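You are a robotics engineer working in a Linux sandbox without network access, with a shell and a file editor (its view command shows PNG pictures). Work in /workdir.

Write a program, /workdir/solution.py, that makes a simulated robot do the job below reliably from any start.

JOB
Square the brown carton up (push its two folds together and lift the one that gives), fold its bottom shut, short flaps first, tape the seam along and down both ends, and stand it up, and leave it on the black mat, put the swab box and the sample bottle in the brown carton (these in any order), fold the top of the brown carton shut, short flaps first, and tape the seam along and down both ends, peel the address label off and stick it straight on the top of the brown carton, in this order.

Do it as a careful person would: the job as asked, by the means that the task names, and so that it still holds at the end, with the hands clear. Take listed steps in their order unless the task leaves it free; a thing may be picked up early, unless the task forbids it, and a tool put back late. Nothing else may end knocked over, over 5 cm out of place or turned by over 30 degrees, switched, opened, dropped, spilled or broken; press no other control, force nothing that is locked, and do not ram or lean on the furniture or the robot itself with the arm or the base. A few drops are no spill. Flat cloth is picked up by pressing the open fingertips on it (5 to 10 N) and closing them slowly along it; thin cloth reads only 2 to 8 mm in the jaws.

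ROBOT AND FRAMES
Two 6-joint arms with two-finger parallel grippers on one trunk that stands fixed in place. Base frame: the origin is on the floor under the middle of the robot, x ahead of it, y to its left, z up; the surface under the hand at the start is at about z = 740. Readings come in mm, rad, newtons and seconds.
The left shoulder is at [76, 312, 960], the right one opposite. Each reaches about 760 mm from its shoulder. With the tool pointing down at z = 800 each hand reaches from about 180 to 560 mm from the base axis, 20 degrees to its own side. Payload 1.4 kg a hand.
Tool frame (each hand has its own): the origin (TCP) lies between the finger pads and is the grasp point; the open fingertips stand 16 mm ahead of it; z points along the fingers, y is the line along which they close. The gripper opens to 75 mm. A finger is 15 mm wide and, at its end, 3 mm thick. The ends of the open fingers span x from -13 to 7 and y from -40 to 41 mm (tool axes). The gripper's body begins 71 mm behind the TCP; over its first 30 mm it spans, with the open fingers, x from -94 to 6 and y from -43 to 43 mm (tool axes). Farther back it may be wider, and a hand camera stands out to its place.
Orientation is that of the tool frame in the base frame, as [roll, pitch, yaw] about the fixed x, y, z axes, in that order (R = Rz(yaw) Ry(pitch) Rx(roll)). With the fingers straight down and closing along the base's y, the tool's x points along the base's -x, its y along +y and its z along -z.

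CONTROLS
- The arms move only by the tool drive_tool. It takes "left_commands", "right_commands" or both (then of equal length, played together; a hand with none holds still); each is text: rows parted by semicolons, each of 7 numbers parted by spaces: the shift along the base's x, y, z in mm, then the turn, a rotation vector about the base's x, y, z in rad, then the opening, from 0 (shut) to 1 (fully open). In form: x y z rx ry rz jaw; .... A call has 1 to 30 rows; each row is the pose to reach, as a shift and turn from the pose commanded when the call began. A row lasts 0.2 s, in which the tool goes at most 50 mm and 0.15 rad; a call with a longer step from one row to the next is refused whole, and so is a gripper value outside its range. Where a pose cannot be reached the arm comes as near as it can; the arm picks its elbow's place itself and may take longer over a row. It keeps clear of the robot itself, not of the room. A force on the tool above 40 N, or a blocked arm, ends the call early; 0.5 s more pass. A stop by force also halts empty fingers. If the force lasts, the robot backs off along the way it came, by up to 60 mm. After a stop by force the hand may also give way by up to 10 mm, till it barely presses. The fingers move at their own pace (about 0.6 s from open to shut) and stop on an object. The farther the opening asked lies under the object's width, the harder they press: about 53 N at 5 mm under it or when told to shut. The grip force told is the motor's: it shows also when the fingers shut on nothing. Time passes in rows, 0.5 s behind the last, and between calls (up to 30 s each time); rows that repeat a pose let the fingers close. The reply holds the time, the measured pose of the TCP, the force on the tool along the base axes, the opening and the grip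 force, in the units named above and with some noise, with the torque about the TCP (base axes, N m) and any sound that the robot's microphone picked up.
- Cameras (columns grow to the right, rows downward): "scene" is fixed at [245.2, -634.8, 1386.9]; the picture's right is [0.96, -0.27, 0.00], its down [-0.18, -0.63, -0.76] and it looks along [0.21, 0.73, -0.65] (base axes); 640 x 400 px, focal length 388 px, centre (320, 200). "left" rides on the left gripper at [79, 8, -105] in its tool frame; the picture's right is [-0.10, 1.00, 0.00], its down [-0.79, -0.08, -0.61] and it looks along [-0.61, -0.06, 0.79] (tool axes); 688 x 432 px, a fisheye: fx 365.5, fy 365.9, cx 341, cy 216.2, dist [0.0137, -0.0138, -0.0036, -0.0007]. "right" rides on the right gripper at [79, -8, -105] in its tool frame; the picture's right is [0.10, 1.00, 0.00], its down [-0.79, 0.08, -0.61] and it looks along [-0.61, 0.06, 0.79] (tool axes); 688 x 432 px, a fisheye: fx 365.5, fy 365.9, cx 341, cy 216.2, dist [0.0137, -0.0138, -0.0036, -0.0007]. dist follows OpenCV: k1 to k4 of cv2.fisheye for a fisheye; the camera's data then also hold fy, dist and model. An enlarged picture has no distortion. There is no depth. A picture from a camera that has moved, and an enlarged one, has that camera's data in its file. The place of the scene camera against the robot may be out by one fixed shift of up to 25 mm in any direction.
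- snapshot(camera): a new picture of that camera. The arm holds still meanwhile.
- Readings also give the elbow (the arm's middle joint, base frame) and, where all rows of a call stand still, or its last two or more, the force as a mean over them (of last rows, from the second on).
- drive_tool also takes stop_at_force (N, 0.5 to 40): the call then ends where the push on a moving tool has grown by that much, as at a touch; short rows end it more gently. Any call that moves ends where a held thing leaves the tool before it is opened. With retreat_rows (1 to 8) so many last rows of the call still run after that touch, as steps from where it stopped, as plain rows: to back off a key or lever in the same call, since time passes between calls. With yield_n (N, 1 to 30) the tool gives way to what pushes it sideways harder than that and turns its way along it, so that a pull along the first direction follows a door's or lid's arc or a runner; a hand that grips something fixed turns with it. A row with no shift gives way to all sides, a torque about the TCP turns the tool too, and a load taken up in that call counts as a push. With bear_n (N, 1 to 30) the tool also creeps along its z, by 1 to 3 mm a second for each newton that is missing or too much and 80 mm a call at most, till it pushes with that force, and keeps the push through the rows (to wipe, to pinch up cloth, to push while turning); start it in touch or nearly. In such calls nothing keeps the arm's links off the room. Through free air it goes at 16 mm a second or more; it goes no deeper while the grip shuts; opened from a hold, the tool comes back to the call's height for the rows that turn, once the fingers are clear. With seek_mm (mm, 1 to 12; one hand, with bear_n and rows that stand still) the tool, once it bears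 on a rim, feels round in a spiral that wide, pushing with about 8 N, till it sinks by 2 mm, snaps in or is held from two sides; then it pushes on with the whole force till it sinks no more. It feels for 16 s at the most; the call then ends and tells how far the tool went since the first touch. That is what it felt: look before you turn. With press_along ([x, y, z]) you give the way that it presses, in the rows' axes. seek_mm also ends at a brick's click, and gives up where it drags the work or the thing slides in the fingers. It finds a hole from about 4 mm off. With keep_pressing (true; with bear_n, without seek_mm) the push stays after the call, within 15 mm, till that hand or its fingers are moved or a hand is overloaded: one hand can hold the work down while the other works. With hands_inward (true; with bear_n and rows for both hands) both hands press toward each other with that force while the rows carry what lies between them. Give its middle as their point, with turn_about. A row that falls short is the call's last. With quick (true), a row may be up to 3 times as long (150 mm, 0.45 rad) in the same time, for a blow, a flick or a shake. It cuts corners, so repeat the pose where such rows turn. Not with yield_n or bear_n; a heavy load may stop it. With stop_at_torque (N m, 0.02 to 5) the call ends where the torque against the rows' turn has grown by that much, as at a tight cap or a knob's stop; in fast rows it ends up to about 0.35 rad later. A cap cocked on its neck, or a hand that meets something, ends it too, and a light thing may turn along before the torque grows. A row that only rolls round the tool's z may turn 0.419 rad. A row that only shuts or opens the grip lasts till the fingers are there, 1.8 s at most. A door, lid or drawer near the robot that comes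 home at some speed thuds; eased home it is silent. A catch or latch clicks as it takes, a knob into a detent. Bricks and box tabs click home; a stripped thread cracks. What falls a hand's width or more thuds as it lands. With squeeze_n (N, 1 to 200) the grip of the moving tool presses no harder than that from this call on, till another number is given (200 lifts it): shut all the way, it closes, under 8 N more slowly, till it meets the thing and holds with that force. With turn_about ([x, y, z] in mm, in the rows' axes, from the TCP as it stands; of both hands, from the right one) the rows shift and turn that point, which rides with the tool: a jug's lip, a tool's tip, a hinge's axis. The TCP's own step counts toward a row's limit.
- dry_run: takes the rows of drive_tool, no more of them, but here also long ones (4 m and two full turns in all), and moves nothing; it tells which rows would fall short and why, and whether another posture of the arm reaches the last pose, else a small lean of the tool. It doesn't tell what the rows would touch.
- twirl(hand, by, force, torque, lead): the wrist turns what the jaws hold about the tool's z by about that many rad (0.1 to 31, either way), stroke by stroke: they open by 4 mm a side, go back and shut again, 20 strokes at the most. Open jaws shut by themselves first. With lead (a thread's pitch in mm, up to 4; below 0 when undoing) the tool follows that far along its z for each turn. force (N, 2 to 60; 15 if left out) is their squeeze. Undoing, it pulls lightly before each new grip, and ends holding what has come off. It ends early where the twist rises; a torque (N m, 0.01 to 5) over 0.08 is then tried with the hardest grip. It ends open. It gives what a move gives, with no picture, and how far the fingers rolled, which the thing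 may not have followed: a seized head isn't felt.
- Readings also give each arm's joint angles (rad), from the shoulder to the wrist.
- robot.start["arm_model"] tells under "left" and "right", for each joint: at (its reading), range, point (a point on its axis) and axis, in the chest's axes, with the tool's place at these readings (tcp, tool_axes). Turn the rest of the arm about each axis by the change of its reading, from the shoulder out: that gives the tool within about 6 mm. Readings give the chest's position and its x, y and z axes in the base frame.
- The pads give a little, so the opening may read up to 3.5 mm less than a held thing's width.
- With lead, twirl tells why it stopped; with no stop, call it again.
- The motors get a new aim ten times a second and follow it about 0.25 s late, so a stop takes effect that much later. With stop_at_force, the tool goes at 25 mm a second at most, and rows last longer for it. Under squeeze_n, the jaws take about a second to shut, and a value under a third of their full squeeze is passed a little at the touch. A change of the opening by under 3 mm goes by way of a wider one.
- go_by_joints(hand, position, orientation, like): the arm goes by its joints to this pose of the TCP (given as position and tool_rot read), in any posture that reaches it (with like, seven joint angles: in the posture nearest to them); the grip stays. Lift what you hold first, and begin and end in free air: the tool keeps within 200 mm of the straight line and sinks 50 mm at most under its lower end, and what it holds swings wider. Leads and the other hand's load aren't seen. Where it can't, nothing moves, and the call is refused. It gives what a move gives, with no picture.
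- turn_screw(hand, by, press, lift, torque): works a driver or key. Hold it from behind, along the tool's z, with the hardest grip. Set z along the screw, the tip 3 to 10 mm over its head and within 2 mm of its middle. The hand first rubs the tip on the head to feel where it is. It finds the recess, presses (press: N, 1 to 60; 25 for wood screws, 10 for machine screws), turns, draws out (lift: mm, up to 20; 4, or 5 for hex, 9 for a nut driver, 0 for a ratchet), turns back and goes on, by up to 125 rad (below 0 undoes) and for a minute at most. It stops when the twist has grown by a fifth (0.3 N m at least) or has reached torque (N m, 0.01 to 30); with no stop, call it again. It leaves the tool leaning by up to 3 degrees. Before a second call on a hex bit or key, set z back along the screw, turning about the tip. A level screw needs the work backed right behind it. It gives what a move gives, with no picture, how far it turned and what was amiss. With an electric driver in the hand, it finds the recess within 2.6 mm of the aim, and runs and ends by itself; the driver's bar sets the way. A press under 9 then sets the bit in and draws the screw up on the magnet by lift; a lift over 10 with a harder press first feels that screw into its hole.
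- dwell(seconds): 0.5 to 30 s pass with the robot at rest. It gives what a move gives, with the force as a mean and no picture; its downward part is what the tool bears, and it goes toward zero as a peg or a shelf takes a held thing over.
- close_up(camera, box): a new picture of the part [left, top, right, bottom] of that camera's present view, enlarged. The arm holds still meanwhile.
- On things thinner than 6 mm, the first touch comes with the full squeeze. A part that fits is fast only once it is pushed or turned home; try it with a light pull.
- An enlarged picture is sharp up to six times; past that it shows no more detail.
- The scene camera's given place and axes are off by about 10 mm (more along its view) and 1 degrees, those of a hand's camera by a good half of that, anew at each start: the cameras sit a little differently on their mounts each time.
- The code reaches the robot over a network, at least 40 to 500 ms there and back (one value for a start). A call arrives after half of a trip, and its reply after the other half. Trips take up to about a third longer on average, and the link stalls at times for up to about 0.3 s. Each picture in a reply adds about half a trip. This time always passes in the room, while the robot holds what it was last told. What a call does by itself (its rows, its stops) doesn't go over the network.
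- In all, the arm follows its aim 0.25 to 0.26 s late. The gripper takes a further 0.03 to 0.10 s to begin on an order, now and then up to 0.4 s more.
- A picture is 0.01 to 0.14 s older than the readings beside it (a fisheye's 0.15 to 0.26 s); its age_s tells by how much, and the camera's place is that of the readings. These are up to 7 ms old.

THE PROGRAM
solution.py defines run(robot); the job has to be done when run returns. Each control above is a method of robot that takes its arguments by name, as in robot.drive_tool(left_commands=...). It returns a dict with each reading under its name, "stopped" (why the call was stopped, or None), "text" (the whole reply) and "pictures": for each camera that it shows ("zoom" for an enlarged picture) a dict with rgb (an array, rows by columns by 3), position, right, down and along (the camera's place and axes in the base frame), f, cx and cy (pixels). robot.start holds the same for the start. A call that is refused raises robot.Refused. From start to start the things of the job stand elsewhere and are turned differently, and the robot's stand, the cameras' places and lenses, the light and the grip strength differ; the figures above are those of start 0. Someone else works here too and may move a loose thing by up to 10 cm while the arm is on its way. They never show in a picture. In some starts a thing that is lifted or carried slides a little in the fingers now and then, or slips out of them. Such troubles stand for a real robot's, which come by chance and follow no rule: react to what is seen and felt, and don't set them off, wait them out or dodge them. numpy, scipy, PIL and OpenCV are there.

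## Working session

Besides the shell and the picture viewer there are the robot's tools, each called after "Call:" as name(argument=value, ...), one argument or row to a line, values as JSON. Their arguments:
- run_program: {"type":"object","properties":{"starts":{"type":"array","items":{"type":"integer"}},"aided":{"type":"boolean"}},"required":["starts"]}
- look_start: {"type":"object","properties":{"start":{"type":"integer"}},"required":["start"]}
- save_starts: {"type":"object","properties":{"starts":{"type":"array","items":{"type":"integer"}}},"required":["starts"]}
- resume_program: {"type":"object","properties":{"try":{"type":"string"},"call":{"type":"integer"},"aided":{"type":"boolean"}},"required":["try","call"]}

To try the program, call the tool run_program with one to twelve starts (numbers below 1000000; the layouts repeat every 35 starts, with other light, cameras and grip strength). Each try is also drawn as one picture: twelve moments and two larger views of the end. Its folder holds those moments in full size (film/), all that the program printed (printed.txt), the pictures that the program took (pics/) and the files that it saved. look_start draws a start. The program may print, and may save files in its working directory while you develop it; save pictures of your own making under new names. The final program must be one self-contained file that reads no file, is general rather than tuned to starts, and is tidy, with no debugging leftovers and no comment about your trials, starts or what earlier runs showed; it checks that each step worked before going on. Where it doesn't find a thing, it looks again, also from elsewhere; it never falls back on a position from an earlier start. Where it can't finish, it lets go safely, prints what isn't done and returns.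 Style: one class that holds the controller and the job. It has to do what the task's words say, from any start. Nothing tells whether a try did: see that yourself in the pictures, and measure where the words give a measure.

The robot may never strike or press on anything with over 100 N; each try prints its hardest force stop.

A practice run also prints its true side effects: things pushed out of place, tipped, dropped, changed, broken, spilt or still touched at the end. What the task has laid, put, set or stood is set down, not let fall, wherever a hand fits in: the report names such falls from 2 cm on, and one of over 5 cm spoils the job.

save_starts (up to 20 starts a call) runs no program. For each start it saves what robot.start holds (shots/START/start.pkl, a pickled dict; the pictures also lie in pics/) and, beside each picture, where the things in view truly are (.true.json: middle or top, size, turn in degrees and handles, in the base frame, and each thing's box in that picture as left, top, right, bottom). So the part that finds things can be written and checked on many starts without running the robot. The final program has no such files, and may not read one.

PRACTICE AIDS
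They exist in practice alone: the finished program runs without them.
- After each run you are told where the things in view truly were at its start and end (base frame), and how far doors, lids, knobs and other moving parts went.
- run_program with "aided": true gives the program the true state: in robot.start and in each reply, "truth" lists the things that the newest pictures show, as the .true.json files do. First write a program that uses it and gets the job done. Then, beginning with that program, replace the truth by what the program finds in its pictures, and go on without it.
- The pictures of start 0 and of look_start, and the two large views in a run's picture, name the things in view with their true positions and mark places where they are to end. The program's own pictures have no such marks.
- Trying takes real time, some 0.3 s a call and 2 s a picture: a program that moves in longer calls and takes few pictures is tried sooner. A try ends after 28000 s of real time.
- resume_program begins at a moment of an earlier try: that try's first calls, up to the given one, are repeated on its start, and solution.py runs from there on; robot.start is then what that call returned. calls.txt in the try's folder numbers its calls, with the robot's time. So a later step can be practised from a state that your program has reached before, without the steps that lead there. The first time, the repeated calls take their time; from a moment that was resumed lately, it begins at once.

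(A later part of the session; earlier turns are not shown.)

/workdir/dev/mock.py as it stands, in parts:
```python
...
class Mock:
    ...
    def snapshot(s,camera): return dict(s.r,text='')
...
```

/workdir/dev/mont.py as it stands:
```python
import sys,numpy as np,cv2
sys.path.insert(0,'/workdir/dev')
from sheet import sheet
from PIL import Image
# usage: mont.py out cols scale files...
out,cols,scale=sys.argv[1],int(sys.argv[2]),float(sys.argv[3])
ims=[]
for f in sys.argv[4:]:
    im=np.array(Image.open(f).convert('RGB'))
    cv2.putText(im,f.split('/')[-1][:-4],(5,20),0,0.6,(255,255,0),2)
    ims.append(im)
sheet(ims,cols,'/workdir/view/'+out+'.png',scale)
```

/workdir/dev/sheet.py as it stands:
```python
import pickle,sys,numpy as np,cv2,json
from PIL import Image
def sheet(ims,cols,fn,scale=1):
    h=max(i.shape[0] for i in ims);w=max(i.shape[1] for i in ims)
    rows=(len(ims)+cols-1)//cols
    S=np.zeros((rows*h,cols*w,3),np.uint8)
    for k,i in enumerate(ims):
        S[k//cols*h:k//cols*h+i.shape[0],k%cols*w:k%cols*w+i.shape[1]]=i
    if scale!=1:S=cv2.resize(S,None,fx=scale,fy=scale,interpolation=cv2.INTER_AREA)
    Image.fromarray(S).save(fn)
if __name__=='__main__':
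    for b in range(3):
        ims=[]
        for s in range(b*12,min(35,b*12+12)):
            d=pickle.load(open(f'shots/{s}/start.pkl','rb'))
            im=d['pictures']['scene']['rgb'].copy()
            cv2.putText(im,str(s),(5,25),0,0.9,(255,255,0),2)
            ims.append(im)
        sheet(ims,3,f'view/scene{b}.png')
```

```bash
cd /workdir && ls runs/083_start8/film runs/083_start8/v*gun* | tr '\n' ' '; sed -n '219p;225p;233p;242p;251p;260p;266p;291p' runs/083_start8/calls.txt | tr '\n' ';'; grep -n '^   \[2[49]' runs/083_start8/log.txt | cut -c150-300; grep -v -E 'fold|locate|^1?[0-9]?[0-9] ' runs/083_start8/log.txt | sed -n '1,5p' | cut -c1-100; ls runs/083_start2/v*gun* | sed -n '3,5p'
```

```text
runs/083_start8/v10_locate_gun.jpg runs/083_start8/v11_locate_gun.jpg runs/083_start8/v17_locate_gun.jpg runs/083_start8/v18_locate_gun.jpg runs/083_start8/v21_locate_gun.jpg runs/083_start8/v22_locate_gun.jpg  runs/083_start8/film: 00_0s.png 01_25s.png 02_51s.png 03_83s.png 04_107s.png 05_139s.png 06_179s.png 07_223s.png 08_278s.png 09_379s.png 10_474s.png 11_585s.png 219 407.4 s drive_tool;225 423.4 s drive_tool;233 435.2 s drive_tool;242 453.7 s drive_tool;251 461.8 s drive_tool;260 469.8 s drive_tool;266 483.0 s snapshot;291 533.0 s drive_tool; is now the measured one (10 -22 119 73 -0.2 0.7) (-12 74 33 76 -0.2 83) (10 -22 119 73 -0.2 0.7) (-12 72 34 76 0.6 83)
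 30 77 -4 79) (11 -22 118 74 -0.5 0.4) (-20 49 52 54 2.0 65)
DONE 0 survey the table call 24 time 37.0
mat(-4 9 1.5) flat(-1.1 -4 0.3) apex (-4 -8 -2.0 -9) (6 5 -4 4) gun(-1.6 -1.7 0.5) box(2.1 0.2 -0.3)
   [34] stopped in row 2 (left hand): the force on the tool passed its limit at 43 N (the readings a
TROUBLE drive<move<_dmove<reach<pick<fetch RuntimeError('a move was cut short: stopped in row 2 (lef
DONE 1 bring the contents near call 58 time 90.0
runs/083_start2/v100_locate_gun.jpg
runs/083_start2/v101_locate_gun.jpg
runs/083_start2/v102_locate_gun.jpg
```

View /workdir/runs/083_start8/film.png

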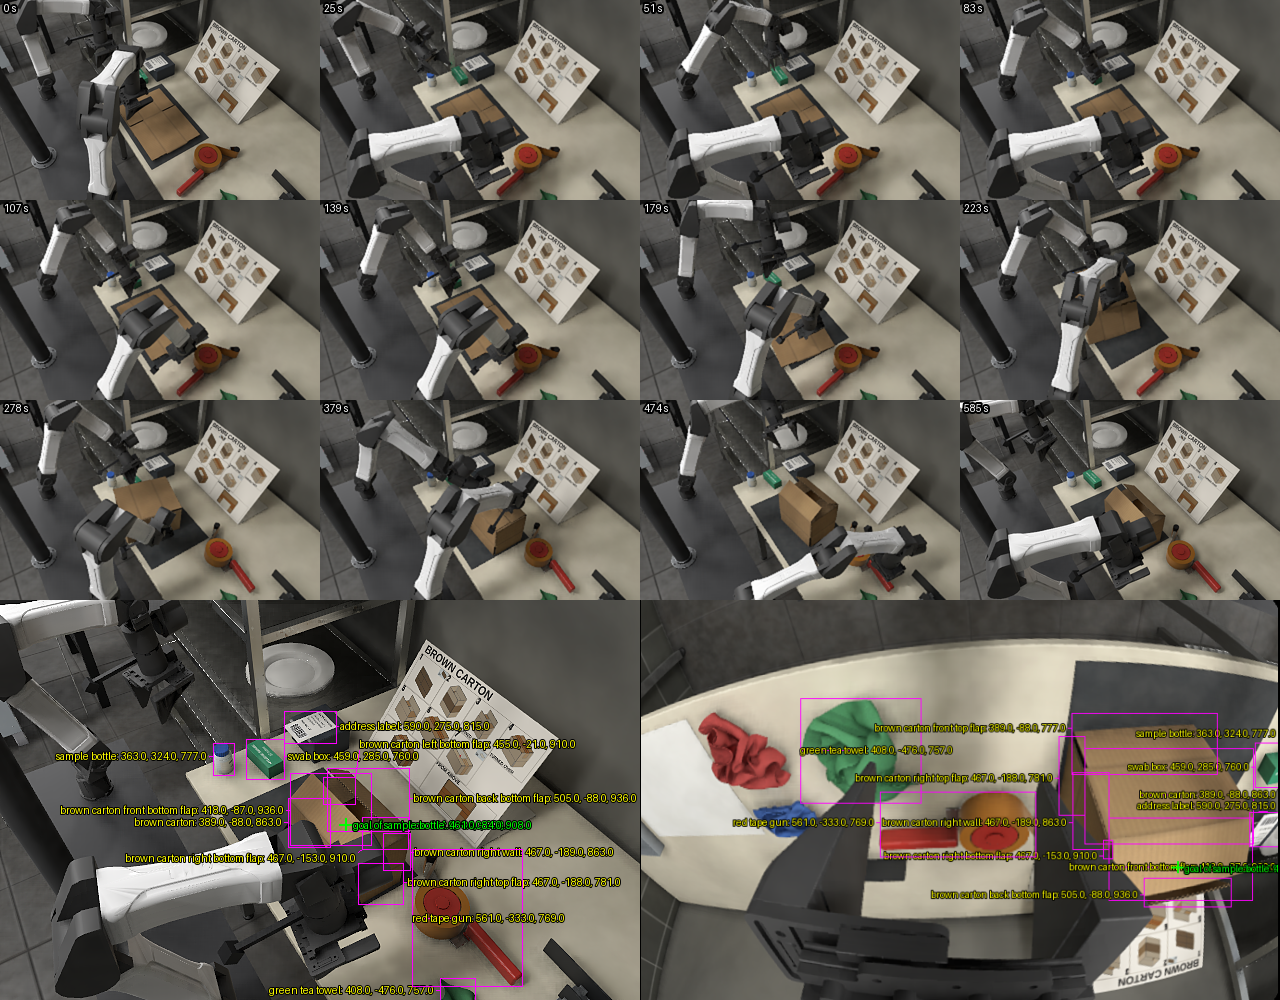

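```bash
cd /workdir && cat > solution.py <<'EOF'
import numpy as np, cv2
from scipy.spatial.transform import Rotation as Rot
def run(robot):
    r=robot.snapshot(camera='right')
    cv2.imwrite('probe.png',np.asarray(r['pictures']['right']['rgb'])[...,::-1])
    R=Rot.from_euler('xyz',r['right_tool_rot']).as_matrix(); p=np.array(r['right_position'])
    for t in r.get('truth') or []:
        if 'gun' in t['name']: print({k:v for k,v in t.items() if k!='box'},((np.array(t['centre'])-p)@R).round(1))
    print(p,r['right_width'],r['right_gripper_force'],r['right_ft_force'],r['right_ft_torque'])
EOF
```

```text
(no output)
```

Call:
resume_program(
  try="083_start8",
  call=220,
  aided=true,
)

```text
start 8: the program crashed; ended at 408 s after 1 calls; force stops 1, the hardest at 43 N; side effects: tape gun is still touched; picture: runs/084_start8/film.png
truly, at the start (base frame, mm): brown carton middle [430.0, 70.0, 744.0], turned -90.0 degrees; black mat top [435.0, 0.0, 742.0], turned -90.0 degrees; swab box middle [503.0, 287.0, 760.0], turned 88.0 degrees; brown carton inside top [385.0, 70.0, 815.0], turned -90.0 degrees; sample bottle middle [363.0, 324.0, 777.0], turned 83.0 degrees; address label middle [590.0, 275.0, 815.0], turned -90.0 degrees; brown carton back bottom flap middle [344.0, -70.0, 753.0], turned to 0.0 degrees (shut 90.0, open 0.0); brown carton right bottom flap middle [348.0, -100.0, 746.0], turned to -0.0 degrees (shut 90.0, open 0.0); brown carton front bottom flap middle [344.0, 70.0, 744.0], turned to 0.0 degrees (shut 90.0, open 0.0); brown carton left bottom flap middle [348.0, 100.0, 750.0], turned to 0.0 degrees (shut 90.0, open 0.0); brown carton back wall middle [430.0, -70.0, 753.0], turned to 178.0 degrees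 (shut 90.0, open 0.0); brown carton right wall middle [430.0, -100.0, 746.0], turned to 2.0 degrees (shut 90.0, open 0.0); brown carton left wall middle [430.0, 100.0, 750.0], turned to 2.0 degrees (shut 90.0, open 0.0); brown carton back top flap middle [516.0, -70.0, 753.0], turned to 0.0 degrees (shut 90.0, open 0.0); brown carton front top flap middle [516.0, 70.0, 744.0], turned to 0.0 degrees (shut 90.0, open 0.0); brown carton left top flap middle [512.0, 100.0, 750.0], turned to 0.0 degrees (shut 90.0, open 0.0)
truly, at the end (base frame, mm): brown carton middle [398.0, -86.0, 863.0], turned -87.0 degrees; black mat top [435.0, 0.0, 742.0], turned -90.0 degrees; swab box middle [459.0, 284.0, 760.0], turned 96.0 degrees; brown carton inside top [470.0, -83.0, 908.0], turned -87.0 degrees; sample bottle middle [363.0, 324.0, 777.0], turned 83.0 degrees; address label middle [590.0, 275.0, 815.0], turned -90.0 degrees; red tape gun middle [557.0, -324.0, 769.0], turned 83.0 degrees; green tea towel middle [408.0, -476.0, 757.0]; brown carton right wall middle [475.0, -188.0, 863.0], turned to 87.2 degrees (shut 90.0, open 0.0); short divider middle [633.0, -620.0, 771.0], turned -90.0 degrees; brown carton right bottom flap middle [475.0, -152.0, 910.0], turned to 90.7 degrees (shut 90.0, open 0.0); divider stand middle [655.0, -620.0, 751.0], turned -90.0 degrees; long divider middle [677.0, -620.0, 771.0], turned -90.0 degrees; blue cloth middle [534.0, -639.0, 757.0]; brown carton back top flap middle [541.0, -86.0, 777.0], turned to 1.9 degrees (shut 90.0, open 0.0); brown carton back wall middle [542.0, -86.0, 863.0], turned to 92.8 degrees (shut 90.0, open 0.0)
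truly, parts that move: brown carton back bottom flap turns from 90 (shut) to 0 (open) degrees: 0 at the start, 0 to 90.3 on the way, 52.6 at the end; brown carton right bottom flap turns from 90 (shut) to 0 (open) degrees: -0 at the start, -0 to 151.4 on the way, 90.7 at the end; brown carton front bottom flap turns from 90 (shut) to 0 (open) degrees: 0 at the start, 0 to 89.7 on the way, 51.8 at the end; brown carton left bottom flap turns from 90 (shut) to 0 (open) degrees: 0 at the start, 0 to 148.9 on the way, 89.1 at the end; brown carton back wall turns from 90 (shut) to 0 (open) degrees: 178 at the start, 45 to 178 on the way, 92.8 at the end; brown carton right wall turns from 90 (shut) to 0 (open) degrees: 2 at the start, 2 to 135 on the way, 87.2 at the end; brown carton left wall turns from 90 (shut) to 0 (open) degrees: 2 at the start, 2 to 135 on the way, 87.2 at the end; brown carton back top flap turns from 90 (shut) to 0 (open) degrees: 0 at the start, -0.2 to 5.5 on the way, 1.9 at the end
Traceback (most recent call last):
  File "solution.py", line 6, in run
    R=Rot.from_euler('xyz',r['right_tool_rot']).as_matrix(); p=np.array(r['right_position'])
                           ~^^^^^^^^^^^^^^^^^^
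KeyError: 'right_tool_rot'
```

Call:
resume_program(
  try="083_start8",
  call=227,
  aided=true,
)

```text
start 8: the program crashed; ended at 424 s after 1 calls; force stops 0; side effects: lab carton back bottom is still touched; lab carton front bottom is still touched; tape gun is still touched; picture: runs/085_start8/film.png
truly, at the start (base frame, mm): brown carton middle [430.0, 70.0, 744.0], turned -90.0 degrees; black mat top [435.0, 0.0, 742.0], turned -90.0 degrees; swab box middle [503.0, 287.0, 760.0], turned 88.0 degrees; brown carton inside top [385.0, 70.0, 815.0], turned -90.0 degrees; sample bottle middle [363.0, 324.0, 777.0], turned 83.0 degrees; address label middle [590.0, 275.0, 815.0], turned -90.0 degrees; brown carton back bottom flap middle [344.0, -70.0, 753.0], turned to 0.0 degrees (shut 90.0, open 0.0); brown carton right bottom flap middle [348.0, -100.0, 746.0], turned to -0.0 degrees (shut 90.0, open 0.0); brown carton front bottom flap middle [344.0, 70.0, 744.0], turned to 0.0 degrees (shut 90.0, open 0.0); brown carton left bottom flap middle [348.0, 100.0, 750.0], turned to 0.0 degrees (shut 90.0, open 0.0); brown carton back wall middle [430.0, -70.0, 753.0], turned to 178.0 degrees (shut 90.0, open 0.0); brown carton right wall middle [430.0, -100.0, 746.0], turned to 2.0 degrees (shut 90.0, open 0.0); brown carton left wall middle [430.0, 100.0, 750.0], turned to 2.0 degrees (shut 90.0, open 0.0); brown carton back top flap middle [516.0, -70.0, 753.0], turned to 0.0 degrees (shut 90.0, open 0.0); brown carton front top flap middle [516.0, 70.0, 744.0], turned to 0.0 degrees (shut 90.0, open 0.0); brown carton left top flap middle [512.0, 100.0, 750.0], turned to 0.0 degrees (shut 90.0, open 0.0)
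truly, at the end (base frame, mm): brown carton middle [397.0, -86.0, 863.0], turned -87.0 degrees; black mat top [435.0, 0.0, 742.0], turned -90.0 degrees; swab box middle [459.0, 284.0, 760.0], turned 96.0 degrees; brown carton inside top [469.0, -83.0, 908.0], turned -87.0 degrees; sample bottle middle [363.0, 324.0, 777.0], turned 83.0 degrees; address label middle [590.0, 275.0, 815.0], turned -90.0 degrees; brown carton back bottom flap middle [505.0, -88.0, 915.0], turned to 88.2 degrees (shut 90.0, open 0.0); brown carton front bottom flap middle [433.0, -85.0, 914.0], turned to 90.4 degrees (shut 90.0, open 0.0); brown carton left bottom flap middle [464.0, -21.0, 910.0], turned to 90.1 degrees (shut 90.0, open 0.0); red tape gun middle [513.0, -332.0, 960.0], turned 90.0 degrees; brown carton right bottom flap middle [473.0, -153.0, 910.0], turned to 90.7 degrees (shut 90.0, open 0.0); brown carton back wall middle [541.0, -87.0, 863.0], turned to 92.8 degrees (shut 90.0, open 0.0); brown carton left wall middle [465.0, 15.0, 863.0], turned to 87.2 degrees (shut 90.0, open 0.0); brown carton right wall middle [473.0, -188.0, 863.0], turned to 87.2 degrees (shut 90.0, open 0.0); brown carton front top flap middle [398.0, -86.0, 777.0], turned to 1.7 degrees (shut 90.0, open 0.0); brown carton left top flap middle [465.0, 15.0, 781.0], turned to -0.1 degrees (shut 90.0, open 0.0)
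truly, parts that move: brown carton back bottom flap turns from 90 (shut) to 0 (open) degrees: 0 at the start, 0 to 88.2 on the way, 88.2 at the end; brown carton right bottom flap turns from 90 (shut) to 0 (open) degrees: -0 at the start, -0 to 90.7 on the way, 90.7 at the end; brown carton front bottom flap turns from 90 (shut) to 0 (open) degrees: 0 at the start, 0 to 90.4 on the way, 90.4 at the end; brown carton left bottom flap turns from 90 (shut) to 0 (open) degrees: 0 at the start, 0 to 90.1 on the way, 90.1 at the end; brown carton back wall turns from 90 (shut) to 0 (open) degrees: 178 at the start, 92.8 to 178 on the way, 92.8 at the end; brown carton right wall turns from 90 (shut) to 0 (open) degrees: 2 at the start, 2 to 87.2 on the way, 87.2 at the end; brown carton left wall turns from 90 (shut) to 0 (open) degrees: 2 at the start, 2 to 87.2 on the way, 87.2 at the end; brown carton back top flap turns from 90 (shut) to 0 (open) degrees: 0 at the start, 0 to 1.9 on the way, 0.6 at the end
Traceback (most recent call last):
  File "solution.py", line 6, in run
    R=Rot.from_euler('xyz',r['right_tool_rot']).as_matrix(); p=np.array(r['right_position'])
                           ~^^^^^^^^^^^^^^^^^^
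KeyError: 'right_tool_rot'
```

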